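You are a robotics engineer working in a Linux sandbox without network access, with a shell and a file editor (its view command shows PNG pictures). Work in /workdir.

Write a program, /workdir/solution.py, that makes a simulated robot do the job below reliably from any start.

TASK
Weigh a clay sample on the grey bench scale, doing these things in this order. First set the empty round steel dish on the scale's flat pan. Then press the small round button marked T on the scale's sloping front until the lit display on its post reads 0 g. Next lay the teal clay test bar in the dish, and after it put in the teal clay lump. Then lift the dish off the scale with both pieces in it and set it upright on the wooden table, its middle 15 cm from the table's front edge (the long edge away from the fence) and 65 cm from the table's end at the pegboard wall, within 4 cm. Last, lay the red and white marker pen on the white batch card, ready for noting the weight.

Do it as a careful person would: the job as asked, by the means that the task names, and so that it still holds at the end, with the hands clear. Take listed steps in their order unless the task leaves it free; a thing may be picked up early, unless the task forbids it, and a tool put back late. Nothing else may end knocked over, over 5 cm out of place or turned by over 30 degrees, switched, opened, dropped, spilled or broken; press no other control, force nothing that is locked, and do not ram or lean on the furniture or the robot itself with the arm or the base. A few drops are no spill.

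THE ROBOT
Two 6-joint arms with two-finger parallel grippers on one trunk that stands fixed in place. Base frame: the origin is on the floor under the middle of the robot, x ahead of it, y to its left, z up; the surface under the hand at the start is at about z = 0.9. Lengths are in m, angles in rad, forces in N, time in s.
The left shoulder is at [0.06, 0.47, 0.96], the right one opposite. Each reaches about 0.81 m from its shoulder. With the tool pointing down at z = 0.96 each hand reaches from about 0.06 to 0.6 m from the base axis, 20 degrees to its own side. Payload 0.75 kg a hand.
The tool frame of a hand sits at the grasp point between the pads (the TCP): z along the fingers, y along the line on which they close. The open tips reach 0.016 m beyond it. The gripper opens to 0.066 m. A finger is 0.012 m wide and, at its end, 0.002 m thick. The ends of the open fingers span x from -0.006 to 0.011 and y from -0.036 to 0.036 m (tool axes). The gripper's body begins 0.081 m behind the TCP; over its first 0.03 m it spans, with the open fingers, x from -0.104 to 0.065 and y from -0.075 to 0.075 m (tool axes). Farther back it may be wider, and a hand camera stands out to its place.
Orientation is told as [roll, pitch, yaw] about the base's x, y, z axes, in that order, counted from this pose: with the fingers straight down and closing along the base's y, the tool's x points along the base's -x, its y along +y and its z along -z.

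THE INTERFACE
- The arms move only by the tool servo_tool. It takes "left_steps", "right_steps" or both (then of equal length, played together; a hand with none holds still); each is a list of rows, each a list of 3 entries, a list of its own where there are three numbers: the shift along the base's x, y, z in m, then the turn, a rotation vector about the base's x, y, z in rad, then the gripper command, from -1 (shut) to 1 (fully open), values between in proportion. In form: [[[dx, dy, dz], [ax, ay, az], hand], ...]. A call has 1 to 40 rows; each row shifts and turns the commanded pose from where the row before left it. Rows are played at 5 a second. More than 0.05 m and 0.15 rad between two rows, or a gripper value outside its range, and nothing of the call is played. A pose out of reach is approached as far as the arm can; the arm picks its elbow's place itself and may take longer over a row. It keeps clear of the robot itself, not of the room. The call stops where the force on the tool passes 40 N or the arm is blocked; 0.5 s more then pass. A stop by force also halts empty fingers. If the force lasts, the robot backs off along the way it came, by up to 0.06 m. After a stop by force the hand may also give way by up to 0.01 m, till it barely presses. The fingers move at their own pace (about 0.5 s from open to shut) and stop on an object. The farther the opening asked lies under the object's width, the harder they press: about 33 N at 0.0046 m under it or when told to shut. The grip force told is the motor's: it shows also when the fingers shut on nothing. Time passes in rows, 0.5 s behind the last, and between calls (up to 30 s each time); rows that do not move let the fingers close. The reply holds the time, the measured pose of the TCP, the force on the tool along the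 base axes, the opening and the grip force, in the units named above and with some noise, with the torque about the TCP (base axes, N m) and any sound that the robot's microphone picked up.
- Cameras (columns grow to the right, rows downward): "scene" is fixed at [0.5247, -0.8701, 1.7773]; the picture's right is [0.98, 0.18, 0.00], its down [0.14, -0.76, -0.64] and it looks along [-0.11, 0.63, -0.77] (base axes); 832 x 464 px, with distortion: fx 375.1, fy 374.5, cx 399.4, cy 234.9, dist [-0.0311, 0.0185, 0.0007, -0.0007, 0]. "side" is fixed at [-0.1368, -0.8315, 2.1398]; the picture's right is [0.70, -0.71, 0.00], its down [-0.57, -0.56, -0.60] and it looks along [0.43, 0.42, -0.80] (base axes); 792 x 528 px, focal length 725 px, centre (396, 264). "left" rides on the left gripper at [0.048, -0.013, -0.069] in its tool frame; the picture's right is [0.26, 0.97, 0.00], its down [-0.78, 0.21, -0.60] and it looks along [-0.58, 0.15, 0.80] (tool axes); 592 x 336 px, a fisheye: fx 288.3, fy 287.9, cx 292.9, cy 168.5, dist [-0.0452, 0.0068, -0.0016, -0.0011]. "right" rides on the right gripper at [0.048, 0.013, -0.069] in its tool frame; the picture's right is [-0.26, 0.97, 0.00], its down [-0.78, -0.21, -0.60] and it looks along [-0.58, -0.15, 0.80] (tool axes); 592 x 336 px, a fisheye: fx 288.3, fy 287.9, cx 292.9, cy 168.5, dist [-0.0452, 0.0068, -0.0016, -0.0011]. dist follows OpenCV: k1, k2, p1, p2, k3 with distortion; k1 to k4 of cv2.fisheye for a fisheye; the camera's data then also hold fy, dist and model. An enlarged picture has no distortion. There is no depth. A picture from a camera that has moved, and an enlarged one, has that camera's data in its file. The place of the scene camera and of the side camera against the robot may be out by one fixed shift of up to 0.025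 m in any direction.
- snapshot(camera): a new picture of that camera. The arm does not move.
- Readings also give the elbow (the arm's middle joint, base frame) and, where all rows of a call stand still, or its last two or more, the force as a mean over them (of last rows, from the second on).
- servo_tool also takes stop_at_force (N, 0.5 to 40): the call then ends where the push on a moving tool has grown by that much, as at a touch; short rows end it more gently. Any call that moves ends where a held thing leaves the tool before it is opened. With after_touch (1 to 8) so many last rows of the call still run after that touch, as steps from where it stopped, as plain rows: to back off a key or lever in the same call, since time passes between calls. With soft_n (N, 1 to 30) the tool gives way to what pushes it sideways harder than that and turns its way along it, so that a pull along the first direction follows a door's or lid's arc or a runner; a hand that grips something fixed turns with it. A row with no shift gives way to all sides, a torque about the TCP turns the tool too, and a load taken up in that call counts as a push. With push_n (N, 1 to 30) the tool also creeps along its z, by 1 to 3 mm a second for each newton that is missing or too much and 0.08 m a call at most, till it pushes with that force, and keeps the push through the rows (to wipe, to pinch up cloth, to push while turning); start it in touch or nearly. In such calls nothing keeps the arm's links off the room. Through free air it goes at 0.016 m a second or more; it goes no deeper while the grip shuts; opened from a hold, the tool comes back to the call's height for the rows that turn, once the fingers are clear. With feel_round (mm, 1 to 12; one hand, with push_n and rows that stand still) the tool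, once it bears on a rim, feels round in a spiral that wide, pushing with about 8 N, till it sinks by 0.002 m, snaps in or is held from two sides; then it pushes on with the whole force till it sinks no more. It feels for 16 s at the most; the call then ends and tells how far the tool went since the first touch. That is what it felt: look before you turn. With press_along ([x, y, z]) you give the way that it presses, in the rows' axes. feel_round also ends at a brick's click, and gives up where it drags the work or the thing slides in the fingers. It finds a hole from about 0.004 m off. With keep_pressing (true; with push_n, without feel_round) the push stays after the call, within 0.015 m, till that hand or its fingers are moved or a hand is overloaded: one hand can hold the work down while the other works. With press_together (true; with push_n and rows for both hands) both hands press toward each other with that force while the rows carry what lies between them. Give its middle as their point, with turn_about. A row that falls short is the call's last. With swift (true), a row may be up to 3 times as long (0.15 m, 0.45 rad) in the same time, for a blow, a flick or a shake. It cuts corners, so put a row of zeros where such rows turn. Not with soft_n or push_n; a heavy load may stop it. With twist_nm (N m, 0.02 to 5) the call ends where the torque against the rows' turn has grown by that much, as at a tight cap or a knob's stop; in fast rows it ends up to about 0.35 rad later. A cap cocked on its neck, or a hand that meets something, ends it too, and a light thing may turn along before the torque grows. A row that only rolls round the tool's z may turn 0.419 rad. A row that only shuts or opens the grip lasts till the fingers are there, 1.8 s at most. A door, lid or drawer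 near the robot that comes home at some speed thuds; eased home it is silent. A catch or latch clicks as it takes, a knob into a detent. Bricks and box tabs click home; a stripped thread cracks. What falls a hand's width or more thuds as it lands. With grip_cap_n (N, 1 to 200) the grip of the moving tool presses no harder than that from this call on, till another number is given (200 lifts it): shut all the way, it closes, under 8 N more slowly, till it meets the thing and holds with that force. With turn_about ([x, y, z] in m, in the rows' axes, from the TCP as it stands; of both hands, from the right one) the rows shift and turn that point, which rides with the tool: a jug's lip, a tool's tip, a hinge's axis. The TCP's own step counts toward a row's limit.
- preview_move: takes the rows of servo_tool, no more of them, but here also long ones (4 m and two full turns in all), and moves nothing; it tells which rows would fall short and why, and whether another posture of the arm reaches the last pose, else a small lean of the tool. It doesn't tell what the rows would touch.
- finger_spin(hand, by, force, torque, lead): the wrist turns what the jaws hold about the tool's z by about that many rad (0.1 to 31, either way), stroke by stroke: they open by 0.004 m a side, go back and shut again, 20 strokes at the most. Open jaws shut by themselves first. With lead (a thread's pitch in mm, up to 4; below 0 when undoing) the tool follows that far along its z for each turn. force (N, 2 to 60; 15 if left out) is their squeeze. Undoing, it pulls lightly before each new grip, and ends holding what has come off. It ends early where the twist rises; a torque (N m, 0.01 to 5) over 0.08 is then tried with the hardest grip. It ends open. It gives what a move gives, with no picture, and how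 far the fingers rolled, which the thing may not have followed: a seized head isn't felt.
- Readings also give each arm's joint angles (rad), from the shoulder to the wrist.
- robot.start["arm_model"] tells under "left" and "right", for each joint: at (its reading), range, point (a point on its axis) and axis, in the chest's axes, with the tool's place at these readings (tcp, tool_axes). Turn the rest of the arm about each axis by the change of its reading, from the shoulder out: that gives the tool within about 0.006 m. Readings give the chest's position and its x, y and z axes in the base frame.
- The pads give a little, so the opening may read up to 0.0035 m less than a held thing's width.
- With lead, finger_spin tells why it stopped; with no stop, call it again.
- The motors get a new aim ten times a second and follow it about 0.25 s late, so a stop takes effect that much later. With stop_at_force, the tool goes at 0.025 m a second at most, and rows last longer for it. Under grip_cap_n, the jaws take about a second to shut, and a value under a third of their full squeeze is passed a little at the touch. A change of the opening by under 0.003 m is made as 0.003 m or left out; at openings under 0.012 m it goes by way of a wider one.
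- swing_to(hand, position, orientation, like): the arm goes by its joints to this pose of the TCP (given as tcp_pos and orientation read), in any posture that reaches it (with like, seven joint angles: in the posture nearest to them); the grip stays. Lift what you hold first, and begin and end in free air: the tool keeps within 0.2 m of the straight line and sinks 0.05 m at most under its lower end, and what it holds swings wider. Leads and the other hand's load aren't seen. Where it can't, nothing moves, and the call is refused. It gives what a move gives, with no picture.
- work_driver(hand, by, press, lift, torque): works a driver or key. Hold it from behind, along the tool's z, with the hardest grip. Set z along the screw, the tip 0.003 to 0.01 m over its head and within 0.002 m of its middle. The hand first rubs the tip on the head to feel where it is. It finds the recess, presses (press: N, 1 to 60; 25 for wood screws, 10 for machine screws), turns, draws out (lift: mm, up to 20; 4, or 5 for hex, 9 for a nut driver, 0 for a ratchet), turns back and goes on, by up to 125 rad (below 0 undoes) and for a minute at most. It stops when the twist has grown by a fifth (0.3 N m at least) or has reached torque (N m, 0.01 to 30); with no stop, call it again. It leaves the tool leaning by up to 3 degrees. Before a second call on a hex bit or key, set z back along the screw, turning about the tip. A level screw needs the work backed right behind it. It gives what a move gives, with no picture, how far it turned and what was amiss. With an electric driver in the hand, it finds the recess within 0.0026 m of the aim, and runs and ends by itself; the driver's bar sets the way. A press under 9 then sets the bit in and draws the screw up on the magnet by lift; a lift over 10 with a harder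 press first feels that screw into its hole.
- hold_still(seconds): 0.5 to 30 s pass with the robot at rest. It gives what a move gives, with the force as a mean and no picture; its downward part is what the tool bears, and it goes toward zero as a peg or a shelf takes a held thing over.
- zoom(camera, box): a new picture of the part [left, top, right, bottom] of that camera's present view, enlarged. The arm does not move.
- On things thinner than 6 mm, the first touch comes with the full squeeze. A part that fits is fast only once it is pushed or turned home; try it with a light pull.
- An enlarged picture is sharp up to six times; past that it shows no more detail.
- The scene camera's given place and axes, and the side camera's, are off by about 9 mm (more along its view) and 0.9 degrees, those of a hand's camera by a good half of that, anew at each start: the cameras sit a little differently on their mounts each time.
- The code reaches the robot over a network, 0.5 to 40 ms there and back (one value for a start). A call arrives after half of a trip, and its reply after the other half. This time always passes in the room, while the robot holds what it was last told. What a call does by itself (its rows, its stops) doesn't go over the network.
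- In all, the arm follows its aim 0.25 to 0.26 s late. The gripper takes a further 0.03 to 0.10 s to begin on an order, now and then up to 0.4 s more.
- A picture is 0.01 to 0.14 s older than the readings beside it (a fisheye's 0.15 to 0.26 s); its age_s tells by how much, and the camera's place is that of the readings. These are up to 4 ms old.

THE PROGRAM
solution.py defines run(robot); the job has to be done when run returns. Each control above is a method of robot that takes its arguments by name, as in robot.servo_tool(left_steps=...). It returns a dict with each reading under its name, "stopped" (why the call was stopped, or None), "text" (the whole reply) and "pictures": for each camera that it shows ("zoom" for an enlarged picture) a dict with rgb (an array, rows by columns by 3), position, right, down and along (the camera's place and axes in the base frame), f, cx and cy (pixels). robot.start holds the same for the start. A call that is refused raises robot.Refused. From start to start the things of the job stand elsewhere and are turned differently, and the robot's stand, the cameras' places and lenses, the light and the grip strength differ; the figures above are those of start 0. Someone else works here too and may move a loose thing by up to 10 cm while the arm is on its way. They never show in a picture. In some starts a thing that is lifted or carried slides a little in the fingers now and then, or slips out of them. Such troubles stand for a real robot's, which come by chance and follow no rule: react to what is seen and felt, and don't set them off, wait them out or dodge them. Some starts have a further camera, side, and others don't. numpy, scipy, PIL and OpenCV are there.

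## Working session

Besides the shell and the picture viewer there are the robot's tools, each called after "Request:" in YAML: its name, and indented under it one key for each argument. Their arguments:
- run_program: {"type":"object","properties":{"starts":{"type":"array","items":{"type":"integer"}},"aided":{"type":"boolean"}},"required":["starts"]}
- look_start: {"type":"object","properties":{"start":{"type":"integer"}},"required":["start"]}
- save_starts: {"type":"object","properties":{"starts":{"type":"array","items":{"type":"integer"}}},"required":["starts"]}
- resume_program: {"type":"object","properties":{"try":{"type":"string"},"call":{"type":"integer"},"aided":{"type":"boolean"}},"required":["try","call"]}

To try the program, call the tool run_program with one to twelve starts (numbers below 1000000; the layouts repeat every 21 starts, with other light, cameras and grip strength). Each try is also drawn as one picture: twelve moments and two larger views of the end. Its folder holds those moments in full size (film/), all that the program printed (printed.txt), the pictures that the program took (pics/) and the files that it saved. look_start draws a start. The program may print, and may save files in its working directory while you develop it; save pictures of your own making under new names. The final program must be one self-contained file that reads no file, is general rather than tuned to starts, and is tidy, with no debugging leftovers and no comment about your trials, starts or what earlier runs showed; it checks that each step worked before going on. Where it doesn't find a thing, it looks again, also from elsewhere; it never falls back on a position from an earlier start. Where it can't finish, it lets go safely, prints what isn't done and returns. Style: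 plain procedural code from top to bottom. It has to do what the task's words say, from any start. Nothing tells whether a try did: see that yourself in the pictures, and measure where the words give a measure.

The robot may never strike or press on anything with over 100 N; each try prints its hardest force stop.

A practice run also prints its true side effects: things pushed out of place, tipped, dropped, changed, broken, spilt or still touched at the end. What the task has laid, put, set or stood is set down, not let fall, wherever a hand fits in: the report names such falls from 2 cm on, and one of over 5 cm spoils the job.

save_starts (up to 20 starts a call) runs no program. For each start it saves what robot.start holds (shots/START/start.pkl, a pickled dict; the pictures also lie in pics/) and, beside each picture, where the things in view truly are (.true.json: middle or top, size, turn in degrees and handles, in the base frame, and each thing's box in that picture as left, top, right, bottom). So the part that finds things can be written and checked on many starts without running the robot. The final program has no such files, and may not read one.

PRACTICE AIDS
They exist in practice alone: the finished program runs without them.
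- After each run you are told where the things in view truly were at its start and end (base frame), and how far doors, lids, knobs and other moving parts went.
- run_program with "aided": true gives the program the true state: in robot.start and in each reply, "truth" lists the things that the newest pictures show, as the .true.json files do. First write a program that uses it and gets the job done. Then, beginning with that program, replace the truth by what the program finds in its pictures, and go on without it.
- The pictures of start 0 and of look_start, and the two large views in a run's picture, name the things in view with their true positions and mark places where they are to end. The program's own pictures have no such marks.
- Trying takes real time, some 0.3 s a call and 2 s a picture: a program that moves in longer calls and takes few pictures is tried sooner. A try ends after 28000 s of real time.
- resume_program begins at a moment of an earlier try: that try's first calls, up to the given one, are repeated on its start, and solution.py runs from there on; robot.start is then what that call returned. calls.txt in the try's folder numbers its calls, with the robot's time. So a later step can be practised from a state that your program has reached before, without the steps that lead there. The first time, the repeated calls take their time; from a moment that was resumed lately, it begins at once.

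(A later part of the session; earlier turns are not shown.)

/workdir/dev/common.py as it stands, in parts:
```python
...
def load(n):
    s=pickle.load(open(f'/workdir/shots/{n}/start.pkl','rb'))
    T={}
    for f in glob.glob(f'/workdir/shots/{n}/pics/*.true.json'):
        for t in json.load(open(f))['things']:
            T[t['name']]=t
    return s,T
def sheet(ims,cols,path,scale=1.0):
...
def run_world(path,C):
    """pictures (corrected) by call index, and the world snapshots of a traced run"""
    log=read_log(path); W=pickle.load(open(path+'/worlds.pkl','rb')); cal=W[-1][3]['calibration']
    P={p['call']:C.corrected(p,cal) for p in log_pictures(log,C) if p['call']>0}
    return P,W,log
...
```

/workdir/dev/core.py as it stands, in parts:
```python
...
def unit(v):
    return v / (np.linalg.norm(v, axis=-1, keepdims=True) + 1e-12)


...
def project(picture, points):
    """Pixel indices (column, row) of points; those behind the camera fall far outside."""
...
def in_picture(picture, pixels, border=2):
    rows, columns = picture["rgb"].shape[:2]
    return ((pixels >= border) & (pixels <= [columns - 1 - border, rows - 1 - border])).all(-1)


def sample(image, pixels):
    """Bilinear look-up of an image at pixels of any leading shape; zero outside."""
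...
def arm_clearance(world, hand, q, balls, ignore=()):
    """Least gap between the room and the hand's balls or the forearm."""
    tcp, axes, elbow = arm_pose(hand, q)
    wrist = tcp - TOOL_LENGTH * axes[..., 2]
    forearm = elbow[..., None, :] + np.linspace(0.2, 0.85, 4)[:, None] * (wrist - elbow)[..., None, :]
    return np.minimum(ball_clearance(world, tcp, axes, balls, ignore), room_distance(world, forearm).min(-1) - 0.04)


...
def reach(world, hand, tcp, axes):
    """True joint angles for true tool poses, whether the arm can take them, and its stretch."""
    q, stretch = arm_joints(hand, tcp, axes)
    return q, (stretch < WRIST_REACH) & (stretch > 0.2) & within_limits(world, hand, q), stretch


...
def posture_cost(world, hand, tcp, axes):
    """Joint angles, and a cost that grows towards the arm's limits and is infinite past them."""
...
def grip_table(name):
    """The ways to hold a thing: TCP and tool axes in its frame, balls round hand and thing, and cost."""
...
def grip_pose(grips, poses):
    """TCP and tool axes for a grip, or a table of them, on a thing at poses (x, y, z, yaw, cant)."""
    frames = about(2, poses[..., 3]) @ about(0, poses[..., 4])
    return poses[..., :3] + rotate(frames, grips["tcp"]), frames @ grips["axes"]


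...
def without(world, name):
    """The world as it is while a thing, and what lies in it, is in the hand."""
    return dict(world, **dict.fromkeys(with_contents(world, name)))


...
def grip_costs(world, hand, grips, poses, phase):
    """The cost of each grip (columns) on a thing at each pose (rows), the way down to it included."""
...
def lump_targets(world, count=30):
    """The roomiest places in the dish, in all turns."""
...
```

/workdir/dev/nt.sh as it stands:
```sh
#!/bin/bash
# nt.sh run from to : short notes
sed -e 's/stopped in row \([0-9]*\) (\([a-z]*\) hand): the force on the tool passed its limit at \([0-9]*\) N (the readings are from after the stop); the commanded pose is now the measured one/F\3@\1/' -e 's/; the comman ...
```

```bash
cd /workdir/dev; cat /tmp/t42.out; ./nt.sh 021_start7 90 | head -70
```

```text
1 35s dish L t47 462/571 pan[-4  2]  | bar R t27 415/565 h0 z9 x-12  | lump(0) R t27 303/553 h0  | dish R t40 566/566 G0  | pen R t43 398/569 off18 a15 
0 82s dish R t40 570/377 pan[0 0]  | bar R t15 542/545 h0 z9 x1  | lump(0) R t0 368/519 h0  | dish R t19 521/544 G0  | pen R t27 444/574 off0 a60 
3 47s dish L t33 493/572 pan[-4  5]  | bar R t27 499/561 h0 z9 x-12  | lump(0) R t27 453/556 h0  | dish L t33 574/327 G0  | pen R t36 280/575 off0 a15 
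2 95s dish L t19 509/408 tab[-20  27]  | dish R t19 528/480 pan[-2 -2]  | bar(cant-9) R t0 534/563 h0 z8 x-3  | lump(0) R t0 351/552 h0  | dish R t40 426/564 G0  | pen R t43 513/566 off0 a15 
4 38s dish L t24 570/417 tab[-31   9]  | dish R t33 447/559 pan[-4 -8]  | bar(cant17) R t43 504/572 h0 z9 x-1  | lump(0) R t43 436/568 h22  | dish R t40 573/544 tab[-31  15]  | dish L t19 384/337 G0  | pen R t43 398/576 off18 a15 
5 53s dish L t19 552/372 tab[-23  27]  | dish R t19 541/521 pan[-2 -2]  | bar R t27 503/567 h0 z9 x-12  | lump(0)(cant9) R t27 355/548 h0  | dish R t33 538/570 G0  | pen R t43 469/573 off10 a75 
6 42s dish L t40 439/570 pan[-4  2]  | bar R t43 394/562 h0 z9 x-1  | lump(0) R t27 367/581 h0  | dish L t40 567/327 G0  | pen R t43 312/574 off0 a75 
7 32s dish L t47 547/578 pan[-4 -2]  | bar R t43 493/579 h0 z12 x-32  | lump(0) R t0 469/368 HOP  | lump(0) R t43 479/573 h14  | dish L t47 578/353 G0  | pen R t36 396/572 off18 a45 
8 90s dish L t24 411/572 pan[-4  2]  | bar R t36 479/555 h0 z9 x-0  | lump(0) R t27 528/557 h0  | dish L t24 572/337 G0  | pen R t36 526/564 off0 a15 
9 166s dish L t24 476/573 pan[-4  2]  | bar R t36 530/555 h0 z9 x-0  | lump(0) R t27 442/556 h0  | dish L t24 573/320 G0  | pen R t15 422/554 off0 a0 
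10 401s dish L t33 526/567 pan[-4  0]  | bar R t43 443/568 h0 z9 x-1  | lump(0) R t15 455/510 HOP  | lump(0) L t36 540/577 h7  | dish L t40 559/340 G0  | pen R t43 494/561 off0 a60 
12 153s dish L t19 400/570 pan[-4 -5]  | bar R t36 319/564 h0 z9 x-12  | lump(0) R t27 323/564 h0  | dish L t19 570/305 G0  | pen(cant6) R t43 340/580 off10 a90 
11 474s dish L t47 501/573 pan[-4  5]  | bar R t0 538/483 HOP  | bar R t43 378/567 h0 z9 x-1  | lump(0) R t27 261/556 h0  | dish L t47 573/330 G0  | pen(cant-17) R t43 574/576 off27 a60 
13 59s dish L t33 505/574 pan[-4 -2]  | bar R t43 420/566 h0 z5 x-5  | lump(0) R t27 538/580 h0  | dish L t33 577/327 G0  | pen R t43 412/573 off18 a45 
14 79s dish L t19 540/522 tab[-34   0]  | dish R t19 342/548 pan[-4 -8]  | bar(cant-9) R t43 583/561 h0 z9 x-1  | lump(0) R t27 543/567 h0  | dish R t40 558/566 G0  | pen R t43 574/571 off0 a30 
15 52s dish L t19 317/540 pan[-2 -5]  | bar R t36 411/562 h0 z9 x-0  | lump(0) R t27 366/558 h0  | dish L t19 540/321 G0  | pen R t27 346/567 off0 a0 
16 56s dish L t47 571/579 pan[-4  0]  | bar R t43 452/580 h0 z16 x-16  | lump(0) R t0 449/386 HOP  | lump(0) R t43 497/576 h14  | dish L t47 579/325 G0  | pen R t43 470/579 off18 a0 
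17 52s dish L t33 568/306 tab[-26  24]  | dish R t33 573/521 pan[-4 -8]  | bar R t43 547/564 h0 z9 x-1  | lump(0) R t27 503/569 h0  | dish R t40 561/560 tab[-26  24]  | dish L t19 440/443 G0  | pen(cant-17) R t43 575/577 off10 a60 
18 31s dish L t40 529/574 pan[-4 -2]  | bar R t43 469/573 h0 z9 x-1  | lump(0) R t43 543/565 h14  | dish L t40 574/341 G0  | pen R t43 366/566 off0 a75 
19 80s dish L t47 450/573 pan[-4  8]  | bar R t43 379/567 h0 z9 x-1  | lump(0) R t27 380/567 h0  | dish L t47 573/341 G0  | pen R t36 329/562 off0 a15 
20 128s dish L t47 574/477 tab[-11  27]  | dish R t19 528/500 pan[ 0 -3]  | bar R t15 535/556 h0 z9 x1  | lump(0) R t15 370/558 h0  | dish R t33 528/563 G0  | pen R t27 397/571 off0 a30 
92  find (from 92) dish [ 0.5746 -0.0349 1.005 ] err mm [-1.4 -4.9]
97  find_button (from 97) [ 0.4509 -0.0753 0.9655]
98  set_fingers (from 97) 0.000 -> 0.0000 force 23.7
107  !! heard click
114  display_reads_zero (from 114) True
117  find (from 117) bar [ 0.5847 -0.2445 0.9125 1.2445] err mm [-0.3 -7.5] yaw -2
117  choose_move (from 117) bar right tilt 43 roll 1 tcp [-0.0322 -0. 0.0116] stretch 0.488/0.579 from [ 0.5847 -0.2445 0.9125 1.2445 0. ] to [ 0.5717
121  find (from 121) bar [ 0.5856 -0.2454 0.9125 1.2307] err mm [ 0.6 -8.4] yaw -2
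126  set_fingers (from 125) 0.000 -> 0.0298 force 12.6
137  find (from 137) dish [ 0.5777 -0.0396 1.005 ] err mm [ 1.7 -9.6]
142  set_down (from 137) True z over 0.0002
149  find (from 149) dish [ 0.5786 -0.0259 1.005 ] err mm [ 3.6 -6.9]
149  find (from 149) bar [ 0.5763 -0.0251 1.031 0.4189] err mm [ 4.3 -6.1] yaw 2
152  find (from 152) lump [ 0.488 -0.3779 0.914 0.1571] err mm [ 1. -5.9] yaw 9
152  choose_move (from 152) lump NONE
155  find (from 155) lump [ 0.4885 -0.3779 0.914 0.1571] err mm [ 1.5 -5.9] yaw 9
158  find (from 158) lump [ 0.4879 -0.378 0.914 0.1047] err mm [ 0.9 -6. ] yaw 6
158  choose_move (from 158) lump NONE
161  find (from 161) lump [ 0.4879 -0.378 0.914 0.1571] err mm [ 0.9 -6. ] yaw 9
164  find (from 164) lump [ 0.488 -0.3773 0.914 0.1571] err mm [ 1. -5.3] yaw 9
164  choose_move (from 164) lump NONE
167  find (from 167) lump [ 0.488 -0.3778 0.914 0.1047] err mm [ 1. -5.8] yaw 6
170  find (from 170) lump [ 0.4884 -0.3776 0.914 0.1571] err mm [ 1.4 -5.6] yaw 9
170  choose_move (from 170) lump NONE
173  find (from 173) lump [ 0.4876 -0.3776 0.914 0.1571] err mm [ 0.6 -5.6] yaw 9
176  find (from 176) lump [ 0.488 -0.3775 0.914 0.1571] err mm [ 1. -5.5] yaw 9
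176  choose_move (from 176) lump NONE
179  find (from 179) lump [ 0.488 -0.3775 0.914 0.1571] err mm [ 1. -5.5] yaw 9
182  find (from 182) lump [ 0.4879 -0.3779 0.914 0.1571] err mm [ 0.9 -5.9] yaw 9
182  choose_move (from 182) lump NONE
185  find (from 185) lump [ 0.4879 -0.3776 0.914 0.1047] err mm [ 0.9 -5.6] yaw 6
```

```bash
cd /workdir/dev; ./nt.sh 021_start5 140 260 | head -90
```

```text
140  display_reads_zero (from 140) True
143  find (from 143) bar [ 0.6408 -0.4267 0.9125 0.2371] err mm [-1.2 -3.7] yaw -1
143  choose_move (from 143) bar right tilt 36 roll 0 tcp [-0.0004 0. 0.0091] stretch 0.482/0.555 from [ 0.6408 -0.4267 0.9125 0.2371 0. ] to [ 0.5901 
151  find (from 151) bar None
151  find (from 151) bar None
157  set_fingers (from 156) 0.000 -> 0.0296 force 12.8
166  find (from 166) dish [ 0.5841 -0.1982 1.005 ] err mm [ 7.1 -6.2]
172  set_down (from 166) True z over -0.0010
179  find (from 179) dish [ 0.581 -0.1963 1.005 ] err mm [ 4. -4.3]
179  find (from 179) bar [ 0.5923 -0.1989 1.031 1.0299] err mm [ 3.3 -3.9] yaw -1
182  find (from 182) lump [ 0.4727 -0.3841 0.914 0. ] err mm [ 1.7 -5.1] yaw 10
182  choose_move (from 182) lump right tilt 27 roll 0 tcp [0.0012 0. 0.0069] stretch 0.356/0.567 from [ 0.4727 -0.3841 0.9165 0. 0.1571] to [ 0.5491 -
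187  find (from 187) lump [ 0.4673 -0.3828 0.914 0.1047] err mm [-3.7 -3.8] yaw 16
191  set_fingers (from 190) 0.000 -> 0.0328 force 15.4
192  STOPPED stopped in row 7 (right hand): the held thing left the tool
194  travel (from 194) False off mm [ -55.9 -181.3 -117.6] force [ 3. -0.9 -8.4]
200  find (from 200) lump [ 0.471 -0.3793 0.914 0.1047] err mm [ 1. -2.3] yaw 16
203  find (from 203) lump [ 0.4719 -0.3818 0.914 0. ] err mm [ 1.9 -4.8] yaw 10
203  choose_move (from 203) lump right tilt 27 roll 0 tcp [0.0012 0. 0.0069] stretch 0.356/0.567 from [ 0.4719 -0.3818 0.9165 0. 0.1571] to [ 0.5491 -
208  find (from 208) lump [ 0.4653 -0.3803 0.914 0. ] err mm [-4.7 -3.3] yaw 10
212  set_fingers (from 211) 0.000 -> 0.0331 force 15.8
213  STOPPED stopped in row 7 (right hand): the held thing left the tool
215  travel (from 215) False off mm [ -57.8 -176.7 -117.6] force [ 5.5 1.8 -6. ]
221  find (from 221) lump [ 0.471 -0.3752 0.914 3.0369] err mm [-0. -3.2] yaw 5
224  find (from 224) lump [ 0.4725 -0.3768 0.914 0. ] err mm [ 1.5 -4.8] yaw 11
224  choose_move (from 224) lump right tilt 27 roll 0 tcp [0.0012 0. 0.0069] stretch 0.357/0.567 from [ 0.4725 -0.3768 0.9165 0. 0.1571] to [ 0.5491 -
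229  find (from 229) lump [ 0.4663 -0.3755 0.914 0. ] err mm [-4.7 -3.5] yaw 11
233  set_fingers (from 232) 0.000 -> 0.0333 force 15.0
234  STOPPED stopped in row 7 (right hand): the held thing left the tool
236  travel (from 236) False off mm [ -56.7 -171.7 -117.9] force [ 2.3 1.4 -9. ]
242  find (from 242) lump [ 0.4715 -0.371 0.914 0.0524] err mm [ 0.5 -3. ] yaw 9
245  find (from 245) lump [ 0.4732 -0.3729 0.914 0.1571] err mm [ 2.2 -4.9] yaw 15
245  choose_move (from 245) lump right tilt 27 roll 0 tcp [0.0012 0. 0.0069] stretch 0.362/0.567 from [ 0.4732 -0.3729 0.9165 0.1571 0.1571] to [ 0.54
255  find (from 255) lump [ 0.4767 -0.3739 0.914 2.9845] err mm [ 5.7 -5.9] yaw -3
```

```bash
cd /workdir/dev; export OMP_NUM_THREADS=1; cat common.py | head -60; cat t54.py; python - <<'E'
import pickle
L=pickle.load(open('/workdir/runs/021_start5/log.pkl','rb'))
for t in L[187][2]['truth']: print(t)
for k in range(186,196):
    n,kw,r=L[k]; print(k,n,r.get('right_tcp_pos'),r.get('right_width'),r.get('right_gripper_force'),r.get('stopped'),[ (t['centre'],t['yaw'],t.get('tilt')) for t in r.get('truth',[]) or [] if 'lump' in t['name']])
E
./nt.sh 021_start5 182 194 XXX; ./nt.sh 021_start5 255 320
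```

```text
import pickle, json, glob, numpy as np, cv2, os
def load(n):
    s=pickle.load(open(f'/workdir/shots/{n}/start.pkl','rb'))
    T={}
    for f in glob.glob(f'/workdir/shots/{n}/pics/*.true.json'):
        for t in json.load(open(f))['things']:
            T[t['name']]=t
    return s,T
def sheet(ims,cols,path,scale=1.0):
    h=max(i.shape[0] for i in ims); w=max(i.shape[1] for i in ims)
    rows=(len(ims)+cols-1)//cols
    S=np.zeros((rows*h,cols*w,3),np.uint8)
    for k,i in enumerate(ims):
        if i.ndim==2: i=np.dstack([i]*3)
        S[(k//cols)*h:(k//cols)*h+i.shape[0],(k%cols)*w:(k%cols)*w+i.shape[1]]=i
    if scale!=1: S=cv2.resize(S,None,fx=scale,fy=scale,interpolation=cv2.INTER_AREA)
    cv2.imwrite(path,S[:,:,::-1])
def project(p,P):
    P=np.asarray(P,float); d=P-p['position']
    x=d@p['right']; y=d@p['down']; z=d@p['along']
    m=p.get('model'); fy=p.get('fy',p['f'])
    if m=='fisheye':
        r=np.hypot(x,y)+1e-12; th=np.arctan2(r,z); k=p['dist']
        td=th*(1+k[0]*th**2+k[1]*th**4+k[2]*th**6+k[3]*th**8)
        a,b=x/r*td,y/r*td
    else:
        a,b=x/z,y/z
        if m=='radial':
            k1,k2,p1,p2,k3=p['dist']; r2=a*a+b*b; g=1+k1*r2+k2*r2*r2+k3*r2**3
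            a,b=a*g+2*p1*a*b+p2*(r2+2*a*a), b*g+p1*(r2+2*b*b)+2*p2*a*b
    return np.stack([p['cx']+p['f']*a,p['cy']+fy*b],-1)
def ortho(p,x0,x1,y0,y1,res,z=0.9):
    X,Y=np.meshgrid(np.arange(x0,x1,res),np.arange(y0,y1,res),indexing='ij')
    P=np.stack([X,Y,np.full_like(X,z)],-1); uv=(project(p,P)-0.5*0).astype(np.float32)
    ok=((P-p['position'])@p['along']>0.01)
    uv[~ok]=-10
    return cv2.remap(p['rgb'],uv[...,0],uv[...,1],cv2.INTER_LINEAR)
np.set_printoptions(precision=3,suppress=True,linewidth=200)
def read_log(path):
    log=pickle.load(open(path+'/log.pkl','rb'))
    for n,kw,r in log:
        for p in r['pictures'].values(): p['rgb']=cv2.imdecode(p['rgb'],1)
    return log
def log_pictures(log,C):
    out=[]; last=log[0][2]
    for i,(n,kw,r) in enumerate(log):
        if 'left_joint angles' in r: last=r
        for k,p in r['pictures'].items():
            cam=kw['camera'] if k=='zoom' else k
            out.append(dict(p,camera=cam,told=(p['position'],C.camera_axes(p)),joints=C.read_joints(last,cam) if cam in C.SHOULDER else None,cache={},arms={h:C.read_joints(last,h) for h in C.SHOULDER},balls={h:C.hand_balls(last[h+'_width']) for h in C.SHOULDER},call=i,kind=n,reply=last,truth={t['name']:t for t in r.get('truth',[])}))
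    return out
def offline_world(path,C):
    n=int(path.split('start')[1]); log=read_log(path); P=log_pictures(log,C); T=load(n%21)[1]; cal=pickle.load(open(path+'/cal.pkl','rb'))
    P=[C.corrected(p,cal) for p in P]
    w=dict(calibration=cal,scale=np.r_[T['bench scale pan']['top'][:2],0],dish=None,bar=None,lump=None,pen=None,card=None,clutter=[])
    S=[p for p in P if p['kind']=='snapshot']
    for p in S: C.table_wood(p,w['scale'],0.5 if p['camera'] in C.SHOULDER else 3)
    w['wood']={c:np.median([np.r_[p['cache']['wood']] for p in S if p['camera']==c and p['cache']['wood']],0) for c in {p['camera'] for p in S}}
    w['scale'],_=C.refine_scale([p for p in S if p['camera'] not in C.SHOULDER],w['scale'],0.008)
    w['front'],w['end']=C.table_edges(w,S)
from common import *
import core as C,sys
ims=[]; cache={}
for a in sys.argv[1:]:
    run,c=a.split(':'); c=int(c)
    if run not in cache: cache={run:run_world('/workdir/runs/'+run,C)}
    P,W,log=cache[run]
    p=P[c]; im=p['rgb'].copy()
    after=[w for w in W if w[0]>c]
    w=(after[0] if after else W[-1])[3]
    for n in ('bar','lump','pen','card'):
        x=w['last'].get(n)
        if x is not None and len(x)==4:
            pts=C.outline(C.box_lines(-C.HALF_SIZE[n],C.HALF_SIZE[n]),0.004)[0]
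            im=draw(C,p,C.posed(x,pts),(255,0,0) if n=='bar' else (255,255,0),im,0)
    im=draw(C,p,dish_pts(C,w['last']['dish']),(0,255,0),im)
    cv2.putText(im,a[4:],(5,20),0,0.6,(255,0,255),2); ims.append(cv2.resize(im,(592,336)))
sheet(ims,3,'/workdir/view/a.png',0.85)
{'name': 'steel parts dish', 'centre': [0.577, -0.192, 1.026], 'size': [0.15, 0.146, 0.042], 'yaw': 110.0, 'tilt': 0, 'foot_top_z': [1.005, 1.047]}
{'name': 'bench scale pan', 'top': [0.591, -0.16, 1.005], 'size': [0.296, 0.22], 'yaw': -90.0}
{'name': 'bench scale tare button', 'centre': [0.427, -0.22, 0.964], 'handles': [[0.427, -0.22, 0.966]], 'moves': 'slides', 'axis': [0.51, 0.0, -0.86], 'now': -0.0, 'shut_open': [0.0, 0.002]}
{'name': 'clay test bar', 'centre': [0.589, -0.195, 1.031], 'size': [0.1, 0.03, 0.025], 'yaw': -120.0, 'tilt': 0, 'foot_top_z': [1.019, 1.044]}
{'name': 'clay lump', 'centre': [0.471, -0.379, 0.909], 'size': [0.045, 0.038, 0.028], 'yaw': 170.0, 'tilt': 22, 'foot_top_z': [0.886, 0.932]}
{'name': 'side table', 'top': [0.635, -0.02, 0.9], 'size': [1.59, 0.7], 'yaw': -90.0}
{'name': 'marker pen', 'centre': [0.644, -0.518, 0.909], 'size': [0.135, 0.02, 0.018], 'yaw': -150.0, 'tilt': 0, 'foot_top_z': [0.9, 0.918]}
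{'name': 'batch card', 'centre': [0.796, -0.438, 0.901], 'size': [0.127, 0.076, 0.002], 'yaw': -90.0, 'tilt': 0, 'foot_top_z': [0.9, 0.902]}
{'name': 'bench scale', 'centre': [0.571, -0.16, 1.11], 'size': [0.32, 0.36, 0.42], 'yaw': -90.0, 'tilt': 0, 'foot_top_z': [0.9, 1.32]}
{'name': 'tape measure', 'centre': [0.861, -0.6, 0.933], 'size': [0.072, 0.032, 0.067], 'yaw': -90.0, 'tilt': 1, 'foot_top_z': [0.9, 0.967]}
186 hold_still [0.4717, -0.3867, 0.9889] 0.0577 0.1 None [([0.471, -0.379, 0.909], 170.0, 22)]
187 snapshot None None None None [([0.471, -0.379, 0.909], 170.0, 22)]
188 servo_tool [0.4676, -0.3837, 0.9696] 0.0577 0.1 None [([0.471, -0.379, 0.909], 170.0, 22)]
189 servo_tool [0.4683, -0.3801, 0.951] 0.0577 0.0 None [([0.471, -0.379, 0.909], 170.0, 22)]
190 servo_tool [0.4678, -0.3787, 0.924] 0.0577 0.1 None [([0.471, -0.379, 0.909], 170.0, 22)]
191 servo_tool [0.4675, -0.3786, 0.9231] 0.0328 15.4 None [([0.472, -0.376, 0.909], 170.0, 22)]
192 servo_tool [0.4651, -0.3823, 0.9531] 0.0 25.6 stopped in row 7 (right hand): the held thing left the tool; the commanded pose is now the measured one [([0.47, -0.377, 0.909], 170.0, 22)]
193 servo_tool [0.4667, -0.3843, 0.9755] 0.0 25.9 None [([0.47, -0.377, 0.909], 170.0, 22)]
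194 servo_tool [0.468, -0.3843, 0.988] 0.0 25.2 None [([0.47, -0.377, 0.909], 170.0, 22)]
195 servo_tool [0.4677, -0.3827, 0.9887] 0.0099 0.0 None [([0.47, -0.377, 0.909], 170.0, 22)]
182  find (from 182) lump [ 0.4727 -0.3841 0.914 0. ] err mm [ 1.7 -5.1] yaw 10
182  choose_move (from 182) lump right tilt 27 roll 0 tcp [0.0012 0. 0.0069] stretch 0.356/0.567 from [ 0.4727 -0.3841 0.9165 0. 0.1571] to [ 0.5491 -
183  set_fingers (from 182) 0.058 -> 0.0577 force 0.0
185  travel (from 183) True off mm [-1.9 -1.7 -0.5] force [15.8 2.7 0.6]
187  find (from 187) lump [ 0.4673 -0.3828 0.914 0.1047] err mm [-3.7 -3.8] yaw 16
188  settle (from 187) None off mm [-0.9 -0.1 0.1] force [16.3 3.1 0. ]
190  settle (from 189) None off mm [-0.7 -0.1 -0.5] force [ 1.1 -0.1 7.1]
191  set_fingers (from 190) 0.000 -> 0.0328 force 15.4
192  STOPPED stopped in row 7 (right hand): the held thing left the tool
194  settle (from 192) None off mm [ 0.5 -0.5 -0.1] force [ 3. -0.9 -8.4]
194  travel (from 194) False off mm [ -55.9 -181.3 -117.6] force [ 3. -0.9 -8.4]
255  find (from 255) lump [ 0.4767 -0.3739 0.914 2.9845] err mm [ 5.7 -5.9] yaw -3
261  set_fingers (from 260) 0.000 -> 0.0351 force 11.9
262  STOPPED stopped in row 6 (right hand): the held thing left the tool
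264  travel (from 264) False off mm [ -48.3 -169. -116.7] force [ 2.6 1.1 -8.9]
270  find (from 270) lump [ 0.4718 -0.369 0.914 0.1047] err mm [ 0.8 -3. ] yaw 10
273  find (from 273) lump [ 0.4732 -0.3709 0.914 0.1047] err mm [ 2.2 -4.9] yaw 10
273  choose_move (from 273) lump right tilt 27 roll 0 tcp [0.0012 0. 0.0069] stretch 0.367/0.567 from [ 0.4732 -0.3709 0.9165 0.3142 0.1571] to [ 0.54
279  find (from 279) lump [ 0.4666 -0.3718 0.914 0.2094] err mm [-4.4 -5.8] yaw 16
284  set_fingers (from 283) 0.000 -> 0.0333 force 14.9
285  STOPPED stopped in row 6 (right hand): the held thing left the tool
287  travel (from 287) False off mm [ -53.4 -168.4 -117.5] force [ 5. -0.6 -6.9]
293  find (from 293) lump [ 0.4734 -0.3668 0.914 0. ] err mm [ 0.4 -3.8] yaw 4
296  find (from 296) lump [ 0.4754 -0.3672 0.914 0.1571] err mm [ 2.4 -4.2] yaw 13
296  choose_move (from 296) lump right tilt 27 roll 0 tcp [0.0012 0. 0.0069] stretch 0.372/0.567 from [ 0.4754 -0.3672 0.9165 0.3665 0.1571] to [ 0.54
302  find (from 302) lump [ 0.4694 -0.3696 0.914 0.2094] err mm [-3.6 -6.6] yaw 16
307  set_fingers (from 306) 0.000 -> 0.0333 force 12.0
308  STOPPED stopped in row 6 (right hand): the held thing left the tool
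310  travel (from 310) False off mm [ -51. -166.9 -118.4] force [ 7.2 1.1 -5.1]
316  find (from 316) lump [ 0.4774 -0.3617 0.914 0.1571] err mm [ 0.4 -3.7] yaw 10
```

```bash
cd /workdir/dev; export OMP_NUM_THREADS=1; sed -n 60,100p common.py; cat > t58.py <<'E'
from common import *
import core as C,sys
ims=[]
for run in sys.argv[1:]:
    P,W,log=run_world('/workdir/runs/'+run,C)
    best=[]
    for c,p in P.items():
        if p['camera'] not in C.SHOULDER: continue
        t=p['truth'].get('clay lump')
        if not t or t['centre'][2]>0.912: continue
        d=np.array(t['centre'])-p['position']; r=np.linalg.norm(d)
        uv=C.project(p,np.array(t['centre']))
        if r<0.33 and C.in_picture(p,uv,25): best.append((-d[2]/r,r,c,uv,t))
    best.sort(key=lambda b:b[0])
    for el,r,c,uv,t in best[:2]+sorted(best,key=lambda b:b[1])[:1]:
        p=P[c]; d=C.unit(np.array(t['centre'])-p['position']); right=C.unit(np.cross(d,C.UP)); down=np.cross(d,right)
        a,b=np.meshgrid(np.arange(-.04,.04,.0003),np.arange(-.035,.035,.0003))
        im=C.sample(p['rgb'],C.project(p,np.array(t['centre'])+a[...,None]*right+b[...,None]*down)).copy()
        cv2.putText(im,'%s:%d el%.0f az%.0f'%(run[9:],c,np.degrees(np.arcsin(el)),(np.degrees(np.arctan2(d[1],d[0]))-t['yaw'])%360),(3,15),0,0.5,(255,0,255),1)
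        cv2.line(im,(5,225),(5+33,225),(255,0,0),2)
        ims.append(im)
sheet(ims,6,'/workdir/view/a.png')
E
python t58.py 021_start5 021_start4 021_start14 021_start17 021_start1 021_start10
```

```text
    w['front'],w['end']=C.table_edges(w,S)
    return w,S,P,T
def run_world(path,C):
    """pictures (corrected) by call index, and the world snapshots of a traced run"""
    log=read_log(path); W=pickle.load(open(path+'/worlds.pkl','rb')); cal=W[-1][3]['calibration']
    P={p['call']:C.corrected(p,cal) for p in log_pictures(log,C) if p['call']>0}
    return P,W,log
def draw(C,p,pts,col,im=None,r=1):
    im=p['rgb'].copy() if im is None else im
    for u in C.project(p,np.asarray(pts).reshape(-1,3)):
        if u[0]>-999: cv2.circle(im,(int(round(u[0])),int(round(u[1]))),r,col,-1)
    return im
def dish_pts(C,b):
    a=np.linspace(0,2*np.pi,48); o=np.c_[np.cos(a),np.sin(a),0*a]
    return np.r_[b+C.DISH_RIM*o+[0,0,C.DISH_HEIGHT],b+0.065*o+[0,0,0.001]]
```

View /workdir/view/a.png

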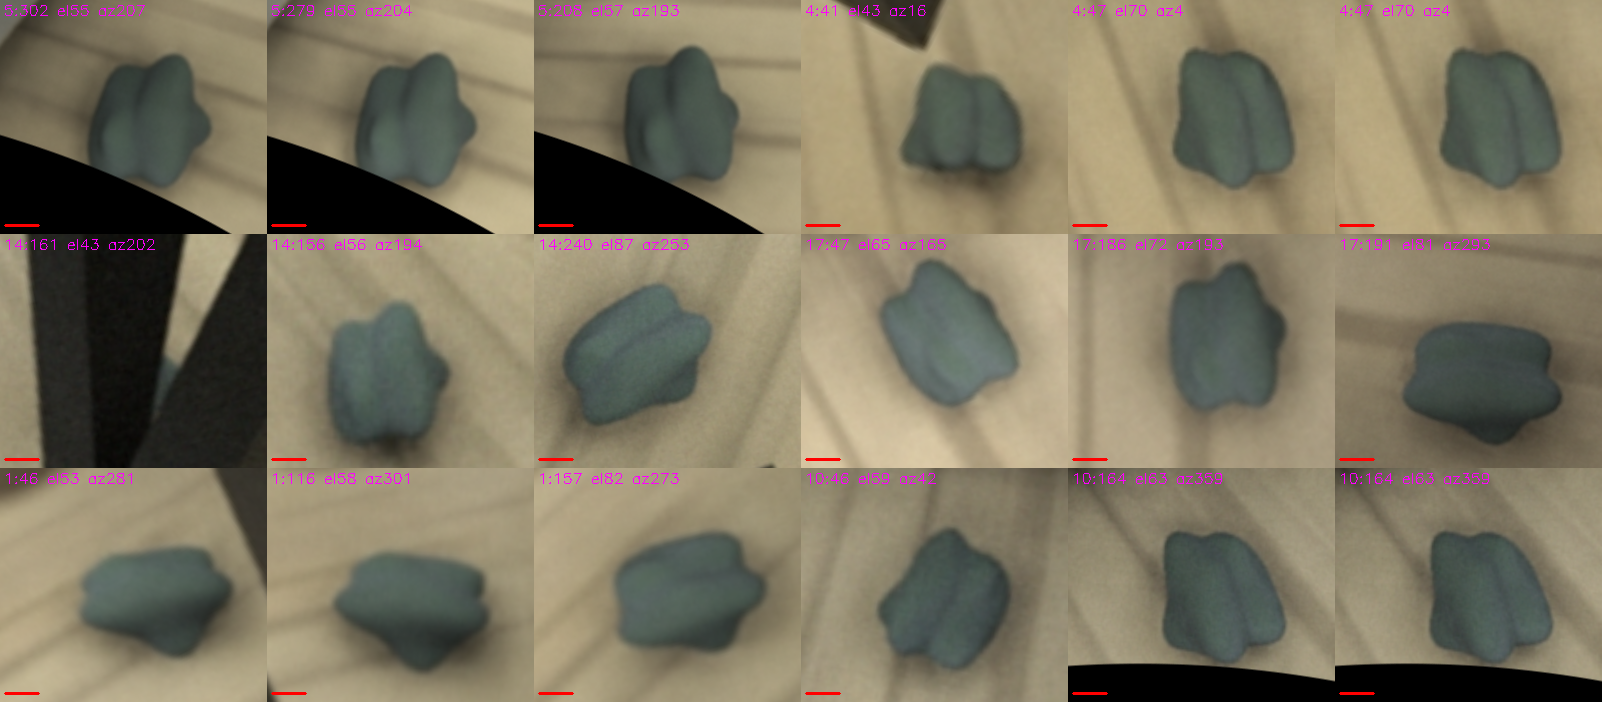

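```bash
cd /workdir/dev; export OMP_NUM_THREADS=1; cat > t59.py <<'E'
# all grips of the given runs and what became of them
import pickle,sys,re,glob,numpy as np
N=dict(bar='clay test bar',lump='clay lump',pen='marker pen',dish='steel parts dish')
for run in sys.argv[1:]:
    L=pickle.load(open(f'/workdir/runs/{run}/log.pkl','rb')); notes=open(f'/workdir/runs/{run}/notes.txt').read().split('\n')
    cur=None
    for l in notes:
        m=re.match(r'\s*(\d+)\s+\d+s choose_move \(from \d+\) (\w+) (left|right) tilt (\d+) roll (\d) tcp (\[.*?\]) stretch (\S+) from (\[.*?\]) to (\[.*?\])',l)
        if m: cur=m; o=np.array(m[8][1:-1].split(),float); t=np.array(m[9][1:-1].split(),float); continue
        g=re.match(r'\s*(\d+)\s+\d+s set_fingers \(from \d+\) 0.000 -> (\S+) force (\S+)',l)
        if g and cur:
            k=int(g[1]); hand=cur[3]; name=cur[2]
            tr=lambda i:([x for x in L[i][2].get('truth',[]) or [] if x['name']==N[name]]+[None])[0]
            j=k+1; lost=''
            while j<len(L) and not (L[j][0]=='servo_tool' and L[j][1][hand+'_steps'][0][2]>-1 if hand+'_steps' in L[j][1] else False):
                if 'left the tool' in str(L[j][2].get('stopped')): lost+=' LOST@%d z=%.3f'%(j,L[j][2][hand+'_tcp_pos'][2])
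                j+=1
            w=[L[i][2][hand+'_width'] for i in range(k,min(j,len(L))) if hand+'_width' in L[i][2]]
            y=tr(k)['yaw'] if tr(k) else 0
            print(run[4:],k,name,hand[0],'t'+cur[4],'r'+cur[5],'cant%.0f'%np.degrees(o[4]),'off%.0f'%((np.degrees(o[3])-y+90)%180-90) if name!='dish' else '',cur[7],'w %.1f-%.1f'%(w[0]*1e3,w[-1]*1e3),'F',g[3],'to z%.3f'%t[2],lost)
            cur=None
E
python t59.py 021_start{0,1,2,3,4,6,9,10,14,17}
```

```text
start0 74 dish r t40 r0 cant0  0.573/0.380 w 2.5-2.5 F 33.1 to z1.005 
start0 129 bar r t15 r0 cant0 off-1 0.543/0.550 w 29.7-29.5 F 12.8 to z1.031 
start0 163 lump r t0 r1 cant0 off10 0.372/0.524 w 35.2-35.2 F 12.1 to z1.032 
start0 201 dish r t19 r0 cant0  0.525/0.528 w 2.5-2.5 F 33.4 to z0.900 
start0 233 pen r t27 r0 cant0 off1 0.447/0.568 w 15.8-15.8 F 19.0 to z0.911 
start1 76 dish l t47 r1 cant0  0.458/0.570 w 5.1-4.8 F 30.5 to z1.005 
start1 131 bar r t36 r0 cant0 off1 0.403/0.564 w 29.7-29.7 F 13.7 to z1.031 
start1 168 lump r t27 r0 cant0 off11 0.311/0.560 w 34.2-0.0 F 13.2 to z1.040  LOST@181 z=1.044 LOST@183 z=1.049
start1 203 lump r t15 r1 cant-9 off19 0.577/0.577 w 32.4-31.5 F 14.7 to z1.032 
start1 243 dish r t40 r0 cant0  0.562/0.572 w 4.2-3.9 F 30.5 to z0.900 
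start1 280 pen r t43 r0 cant0 off-1 0.405/0.577 w 16.8-0.0 F 21.7 to z0.911  LOST@281 z=0.971
start1 304 pen r t43 r0 cant0 off0 0.381/0.577 w 15.9-15.9 F 23.4 to z0.911 
start2 74 dish l t19 r0 cant0  0.497/0.406 w 2.4-2.4 F 32.8 to z0.900 
start2 105 dish r t19 r0 cant0  0.527/0.441 w 2.8-2.4 F 33.1 to z1.005 
start2 157 bar r t0 r1 cant-9 off0 0.529/0.560 w 31.5-29.7 F 12.8 to z1.031 
start2 190 lump r t0 r0 cant0 off16 0.347/0.551 w 35.3-31.8 F 12.8 to z1.032 
start2 227 dish r t40 r0 cant0  0.442/0.565 w 2.4-2.4 F 32.7 to z0.900 
start2 258 pen r t43 r1 cant0 off-0 0.508/0.561 w 15.7-15.7 F 20.5 to z0.911 
start3 81 dish l t33 r1 cant0  0.532/0.568 w 3.7-3.7 F 32.8 to z1.005 
start3 132 bar r t36 r0 cant0 off-0 0.494/0.549 w 29.6-29.6 F 13.0 to z1.031 
start3 172 lump r t27 r0 cant0 off8 0.458/0.548 w 35.0-35.0 F 13.2 to z1.032 
start3 211 dish l t33 r1 cant0  0.570/0.321 w 3.1-2.4 F 32.7 to z0.900 
start3 246 pen r t43 r0 cant0 off-1 0.275/0.571 w 15.6-15.6 F 18.9 to z0.911 
start4 73 dish l t33 r0 cant0  0.565/0.507 w 2.4-2.4 F 33.6 to z0.900 
start4 103 dish r t33 r1 cant0  0.364/0.562 w 3.8-3.6 F 32.6 to z1.005 
start4 152 bar r t43 r0 cant17 off2 0.509/0.580 w 33.8-29.8 F 15.5 to z1.031 
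start4 192 lump r t43 r0 cant0 off12 0.453/0.579 w 34.1-33.8 F 12.3 to z1.054 
start4 232 dish r t33 r0 cant0  0.575/0.521 w 4.6-4.6 F 32.9 to z0.900 
start4 267 dish l t19 r1 cant0  0.378/0.346 w 2.6-2.4 F 32.8 to z0.900 
start4 301 pen r t43 r0 cant0 off-0 0.403/0.568 w 15.8-15.8 F 19.5 to z0.911 
start6 82 dish l t40 r0 cant0  0.383/0.572 w 4.8-4.4 F 28.7 to z1.005 
start6 133 bar r t43 r0 cant0 off-1 0.392/0.566 w 29.6-29.6 F 14.7 to z1.031 
start6 167 lump r t36 r1 cant0 off10 0.362/0.570 w 34.0-32.9 F 12.9 to z1.040 
start6 208 dish l t47 r1 cant0  0.574/0.331 w 3.3-3.3 F 28.5 to z0.900 
start6 240 pen r t43 r0 cant0 off-1 0.310/0.574 w 15.5-15.5 F 22.9 to z0.911 
start9 73 dish l t19 r0 cant0  0.493/0.567 w 3.9-0.0 F 25.1 to z1.005  LOST@76 z=1.002
start9 100 dish l t19 r0 cant0  0.465/0.567 w 3.9-3.6 F 25.2 to z1.005 
start9 150 bar r t36 r1 cant0 off2 0.548/0.563 w 29.7-29.5 F 15.1 to z1.031 
start9 186 lump r t36 r1 cant0 off10 0.462/0.567 w 35.6-34.7 F 14.7 to z1.040 
start9 230 dish l t19 r0 cant0  0.571/0.332 w 3.4-2.8 F 25.3 to z0.900 
start9 282 pen r t15 r0 cant0 off0 0.428/0.561 w 15.7-15.7 F 24.8 to z0.911 
start10 72 dish l t33 r0 cant0  0.543/0.573 w 4.6-4.2 F 33.5 to z1.005 
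start10 131 bar r t43 r0 cant0 off1 0.441/0.566 w 29.6-29.6 F 12.7 to z1.031 
start10 170 lump r t15 r0 cant0 off10 0.460/0.554 w 33.8-31.2 F 13.8 to z0.914 
start10 205 lump l t43 r1 cant0 off18 0.558/0.565 w 34.6-34.6 F 16.1 to z1.040 
start10 247 dish l t33 r1 cant0  0.576/0.333 w 3.8-0.0 F 33.0 to z0.900  LOST@248 z=1.078
start10 274 dish l t33 r1 cant0  0.562/0.333 w 2.7-2.3 F 33.1 to z0.900 
start10 305 pen r t43 r0 cant0 off-0 0.495/0.562 w 15.6-15.6 F 23.7 to z0.911 
start14 76 dish l t19 r0 cant0  0.543/0.515 w 2.9-2.7 F 32.6 to z0.900 
start14 118 dish r t19 r0 cant0  0.406/0.554 w 2.5-2.5 F 32.5 to z1.005 
start14 174 bar r t0 r1 cant-9 off1 0.577/0.527 w 31.1-29.7 F 13.2 to z0.912 
start14 209 bar r t43 r0 cant0 off1 0.529/0.569 w 29.7-29.7 F 12.6 to z1.031 
start14 248 lump r t27 r1 cant0 off9 0.550/0.580 w 35.1-34.4 F 12.8 to z1.032 
start14 290 dish r t40 r0 cant0  0.571/0.571 w 3.1-3.1 F 32.9 to z0.900 
start14 326 pen r t43 r0 cant6 off0 0.567/0.559 w 15.8-15.8 F 19.6 to z0.911 
start17 82 dish l t47 r1 cant0  0.585/0.579 w 5.9-5.1 F 28.5 to z1.005 
start17 113 dish r t40 r1 cant0  0.570/0.510 w 4.9-4.9 F 29.1 to z1.005 
start17 160 bar r t43 r1 cant0 off0 0.567/0.571 w 29.7-29.7 F 14.3 to z1.031 
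start17 196 lump r t27 r1 cant0 off13 0.519/0.583 w 35.6-34.6 F 13.1 to z1.040 
start17 235 dish r t40 r1 cant0  0.572/0.565 w 3.2-2.7 F 29.1 to z0.900 
start17 272 dish l t19 r0 cant0  0.503/0.504 w 2.4-2.4 F 29.4 to z0.900 
start17 311 pen r t43 r0 cant-17 off2 0.583/0.578 w 16.7-16.7 F 24.7 to z0.911 
```

```bash
cd /workdir/dev; export OMP_NUM_THREADS=1; grep choose_move ../runs/021_start7/notes.txt | head -3; cat > t60.py <<'E'
from common import *
import core as C,sys,time
W=pickle.load(open('/workdir/runs/021_start7/worlds.pkl','rb'))
w=[x for x in W if x[1]=='choose_move' and x[0]==152][0][3]
print(w['dish'],w['bar'],w['lump'],w['scale'])
T,extra=C.lump_targets(w); grips=C.grip_table('lump'); rest=C.without(w,'lump')
print(len(T),np.unique(np.round(T[:,:2]-w['dish'][:2],3),axis=0)[:40].tolist(), np.unique(np.round(extra,1)))
for hand in C.SHOULDER:
    tcp,axes=C.grip_pose(grips,T[:,None]); q,c=C.posture_cost(w,hand,tcp,axes)
    st=C.reach(w,hand,tcp,axes)[2]
    ok=np.argwhere(np.isfinite(c)); print(hand,len(ok),'min stretch',st.min())
    g=C.arm_clearance(rest,hand,q[tuple(ok.T)],grips['release'][ok[:,1]],['pan'])
    for i in np.argsort(-g)[:8]:
        t,k=ok[i]; print('  gap %.4f'%g[i],np.round(T[t]-[*w['dish'],0,0],3),'tilt %.0f'%np.degrees(np.arccos(-grips['axes'][k][2,2])),'st %.3f'%st[t,k])
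    rel=C.grip_costs(rest,hand,grips,T,'release'); print(np.isfinite(rel).sum(),rel.min())
E
python t60.py
```

```text
 58  550s choose_move (from 58) dish left tilt 47 roll 1 tcp [-0.0026  0.0684  0.0289] stretch 0.553/0.583 from [0.7486 0.2472 0.9    0.5236 0.    ] to [ 0.5772 -0.0397  1.005   0.      0.    ]
117  762s choose_move (from 117) bar right tilt 43 roll 1 tcp [-0.0322 -0.      0.0116] stretch 0.488/0.579 from [ 0.5847 -0.2445  0.9125  1.2445  0.    ] to [ 0.5717 -0.0243  1.031   0.2618  0.    ]
152  914s choose_move (from 152) lump NONE
[ 0.579 -0.026  1.005] [ 0.576 -0.025  1.031  0.419] [ 0.488 -0.378  0.914  0.157] [ 0.618 -0.015 -0.011]
2880 [[-0.034, 0.019], [-0.029, 0.016], [-0.028, 0.028], [-0.023, 0.023], [-0.019, 0.034], [-0.016, 0.029], [-0.013, 0.023], [-0.01, -0.038], [-0.01, 0.038], [-0.009, -0.032], [-0.009, 0.032], [-0.007, 0.026], [0.0, -0.039], [0.0, -0.033], [0.0, -0.027], [0.0, 0.033], [0.0, 0.039], [0.007, -0.026], [0.009, -0.032], [0.01, -0.038], [0.01, 0.038], [0.013, -0.023], [0.016, -0.029], [0.019, -0.034], [0.019, -0.019], [0.023, -0.023], [0.028, -0.028], [0.029, -0.017], [0.034, -0.02], [0.038, -0.01]] [ 0.   0.1  1.   1.5  1.7  1.9  2.8  2.9  3.8  4.3  4.5  4.7  5.1  5.5  5.6  5.7  6.6  6.8  7.1  7.3  7.5  7.9  8.1  8.3  8.8  8.9  9.1  9.4  9.6  9.8  9.9 10.3 10.5 10.7 10.9 11.1 11.2 11.9 12.2
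 12.4 13.1 13.5 13.7 13.9 14.  14.3 14.7 15.  15.6 16.3 16.5 16.8 16.9 17.3 17.4 17.8 17.9 18.2 18.4 19.3 19.5 19.7 20.  20.1 20.2 20.6 20.7 20.9 21.2 22.2 22.5 22.9 23.  23.4 23.5 23.7 24.  24.4
 25.  25.7 26.1 26.2 26.5 26.6 26.7 26.8 27.2 27.7 27.8 28.3 28.4 29.6 29.7 30.  30.5 31.  31.1 31.2 32.8 33.2 33.3 33.9 34.  36.5 37.1 37.2]
left 39 min stretch 0.5826274955392344
  gap 0.0006 [-0.028  0.028  0.042  5.236  0.   ] tilt 43 st 0.595
  gap -0.0017 [-0.019  0.034  0.034  5.236  0.   ] tilt 43 st 0.594
  gap -0.0019 [-0.028  0.028  0.042  5.498  0.   ] tilt 43 st 0.594
  gap -0.0021 [-0.019  0.034  0.042  5.76   0.   ] tilt 43 st 0.594
  gap -0.0039 [-0.034  0.019  0.042  5.236  0.   ] tilt 43 st 0.595
  gap -0.0041 [-0.028  0.028  0.034  5.236  0.   ] tilt 43 st 0.592
  gap -0.0045 [-0.028  0.028  0.042  5.76   0.   ] tilt 43 st 0.593
  gap -0.0045 [-0.028  0.028  0.034  5.498  0.   ] tilt 43 st 0.591
0 inf
right 336 min stretch 0.5581466287040805
  gap 0.0000 [ 0.01  -0.038  0.05   1.047  0.   ] tilt 43 st 0.593
  gap -0.0005 [-0.01  -0.038  0.05   0.524  0.   ] tilt 36 st 0.591
  gap -0.0005 [ 0.01  -0.038  0.05   0.262  0.   ] tilt 43 st 0.593
  gap -0.0007 [ 0.01  -0.038  0.05   0.524  0.   ] tilt 43 st 0.582
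  gap -0.0007 [ 0.    -0.039  0.05   1.047  0.   ] tilt 43 st 0.584
  gap -0.0007 [ 0.009 -0.032  0.05   0.785  0.   ] tilt 43 st 0.590
  gap -0.0007 [ 0.01  -0.038  0.05   0.785  0.   ] tilt 43 st 0.588
  gap -0.0007 [ 0.01  -0.038  0.05   0.524  0.   ] tilt 43 st 0.588
0 inf
```

```bash
cd /workdir/dev; export OMP_NUM_THREADS=1; python t54.py 021_start7:149 021_start4:205 021_start4:213 021_start4:225 021_start17:217 021_start1:193; ./nt.sh 021_start4 192 226 XX | cut -c1-120
```

```text
192  set_fingers (from 191) 0.000 -> 0.0341 force 12.3
194  settle (from 193) None off mm [ 1.4 -0.6 -1. ] force [ 0.4 -0.5 -9.8]
197  travel (from 194) True off mm [-1.9 1.4 5.6] force [2.5 2.4 7.3]
201  find (from 201) dish [ 0.6351 -0.1394 1.005 ] err mm [ 5.1 -3.4]
201  has_moved (from 197) ('dish', False)
202  settle (from 201) None off mm [-1.1 -0.3 -1.2] force [-10.1 -5.9 -1.9]
204  settle (from 202) None off mm [ 2.2 0.4 -2.3] force [-4.5 -2.7 -0.1]
205  press_on (from 204) None way [-0. -0. -1.] push 2 tcp [ 0.6178 -0.111 1.0473] force [1.7 0.4 2.1] width 0.0338
206  press_on (from 205) None way [-0. -0. -1.] push 2 tcp [ 0.6168 -0.1113 1.0446] force [12.6 9. 11.2] width 0.0338
207  press_on (from 206) None way [-0. -0. -1.] push 2 tcp [ 0.6163 -0.1117 1.0407] force [-7.5 -5.5 0.3] width 0.0338
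208  press_on (from 207) None way [-0. -0. -1.] push 2 tcp [ 0.617 -0.1124 1.0407] force [-12. -8.7 -0.2] width 0.0338
208  set_down (from 201) True z over -0.0199
209  set_fingers (from 208) 0.044 -> 0.0432 force 0.2
211  settle (from 210) None off mm [ 0.8 3.3 -0.4] force [ 4.4 4.9 -4.8]
212  set_fingers (from 211) 0.066 -> 0.0660 force 0.1
213  travel (from 212) True off mm [-1.2 -1.1 15.6] force [-13.2 -8. -13.7]
215  find (from 215) dish [ 0.6441 -0.1206 1.005 ] err mm [11.1 -3.6]
215  find (from 215) bar [ 0.6633 -0.1246 1.031 1.1055] err mm [12.3 -1.6] yaw -4
215  find (from 215) lump [ 0.6132 -0.113 1.0325 0.6807] err mm [ 9.2 -3. ] yaw 1
216  travel (from 215) True off mm [ 2.4 1.6 -9.8] force [24.8 14.3 11. ]
218  find (from 218) dish [ 0.6433 -0.1218 1.005 ] err mm [10.3 -4.8]
218  find (from 218) bar [ 0.6677 -0.1256 1.031 0.9907] err mm [16.7 -2.6] yaw -10
218  find (from 218) lump [ 0.6114 -0.1131 1.0325 0.6807] err mm [ 7.4 -3.1] yaw 1
218  choose_move (from 218) dish right tilt 33 roll 0 tcp [0.004 0.0694 0.0309] stretch 0.575/0.521 from [ 0.6433 -0.121
219  set_fingers (from 218) 0.030 -> 0.0300 force 0.0
220  travel (from 219) True off mm [-3.6 -2.5 17.2] force [ 8.8 6.3 10.3]
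226  find (from 226) dish [ 0.6406 -0.1198 1.005 ] err mm [ 7.6 -2.8]
226  has_moved (from 222) ('dish', False)Traceback (most recent call last):
  File "/workdir/dev/t54.py", line 8, in <module>
    p=P[c]; im=p['rgb'].copy()
      ~^^^
KeyError: 205
```

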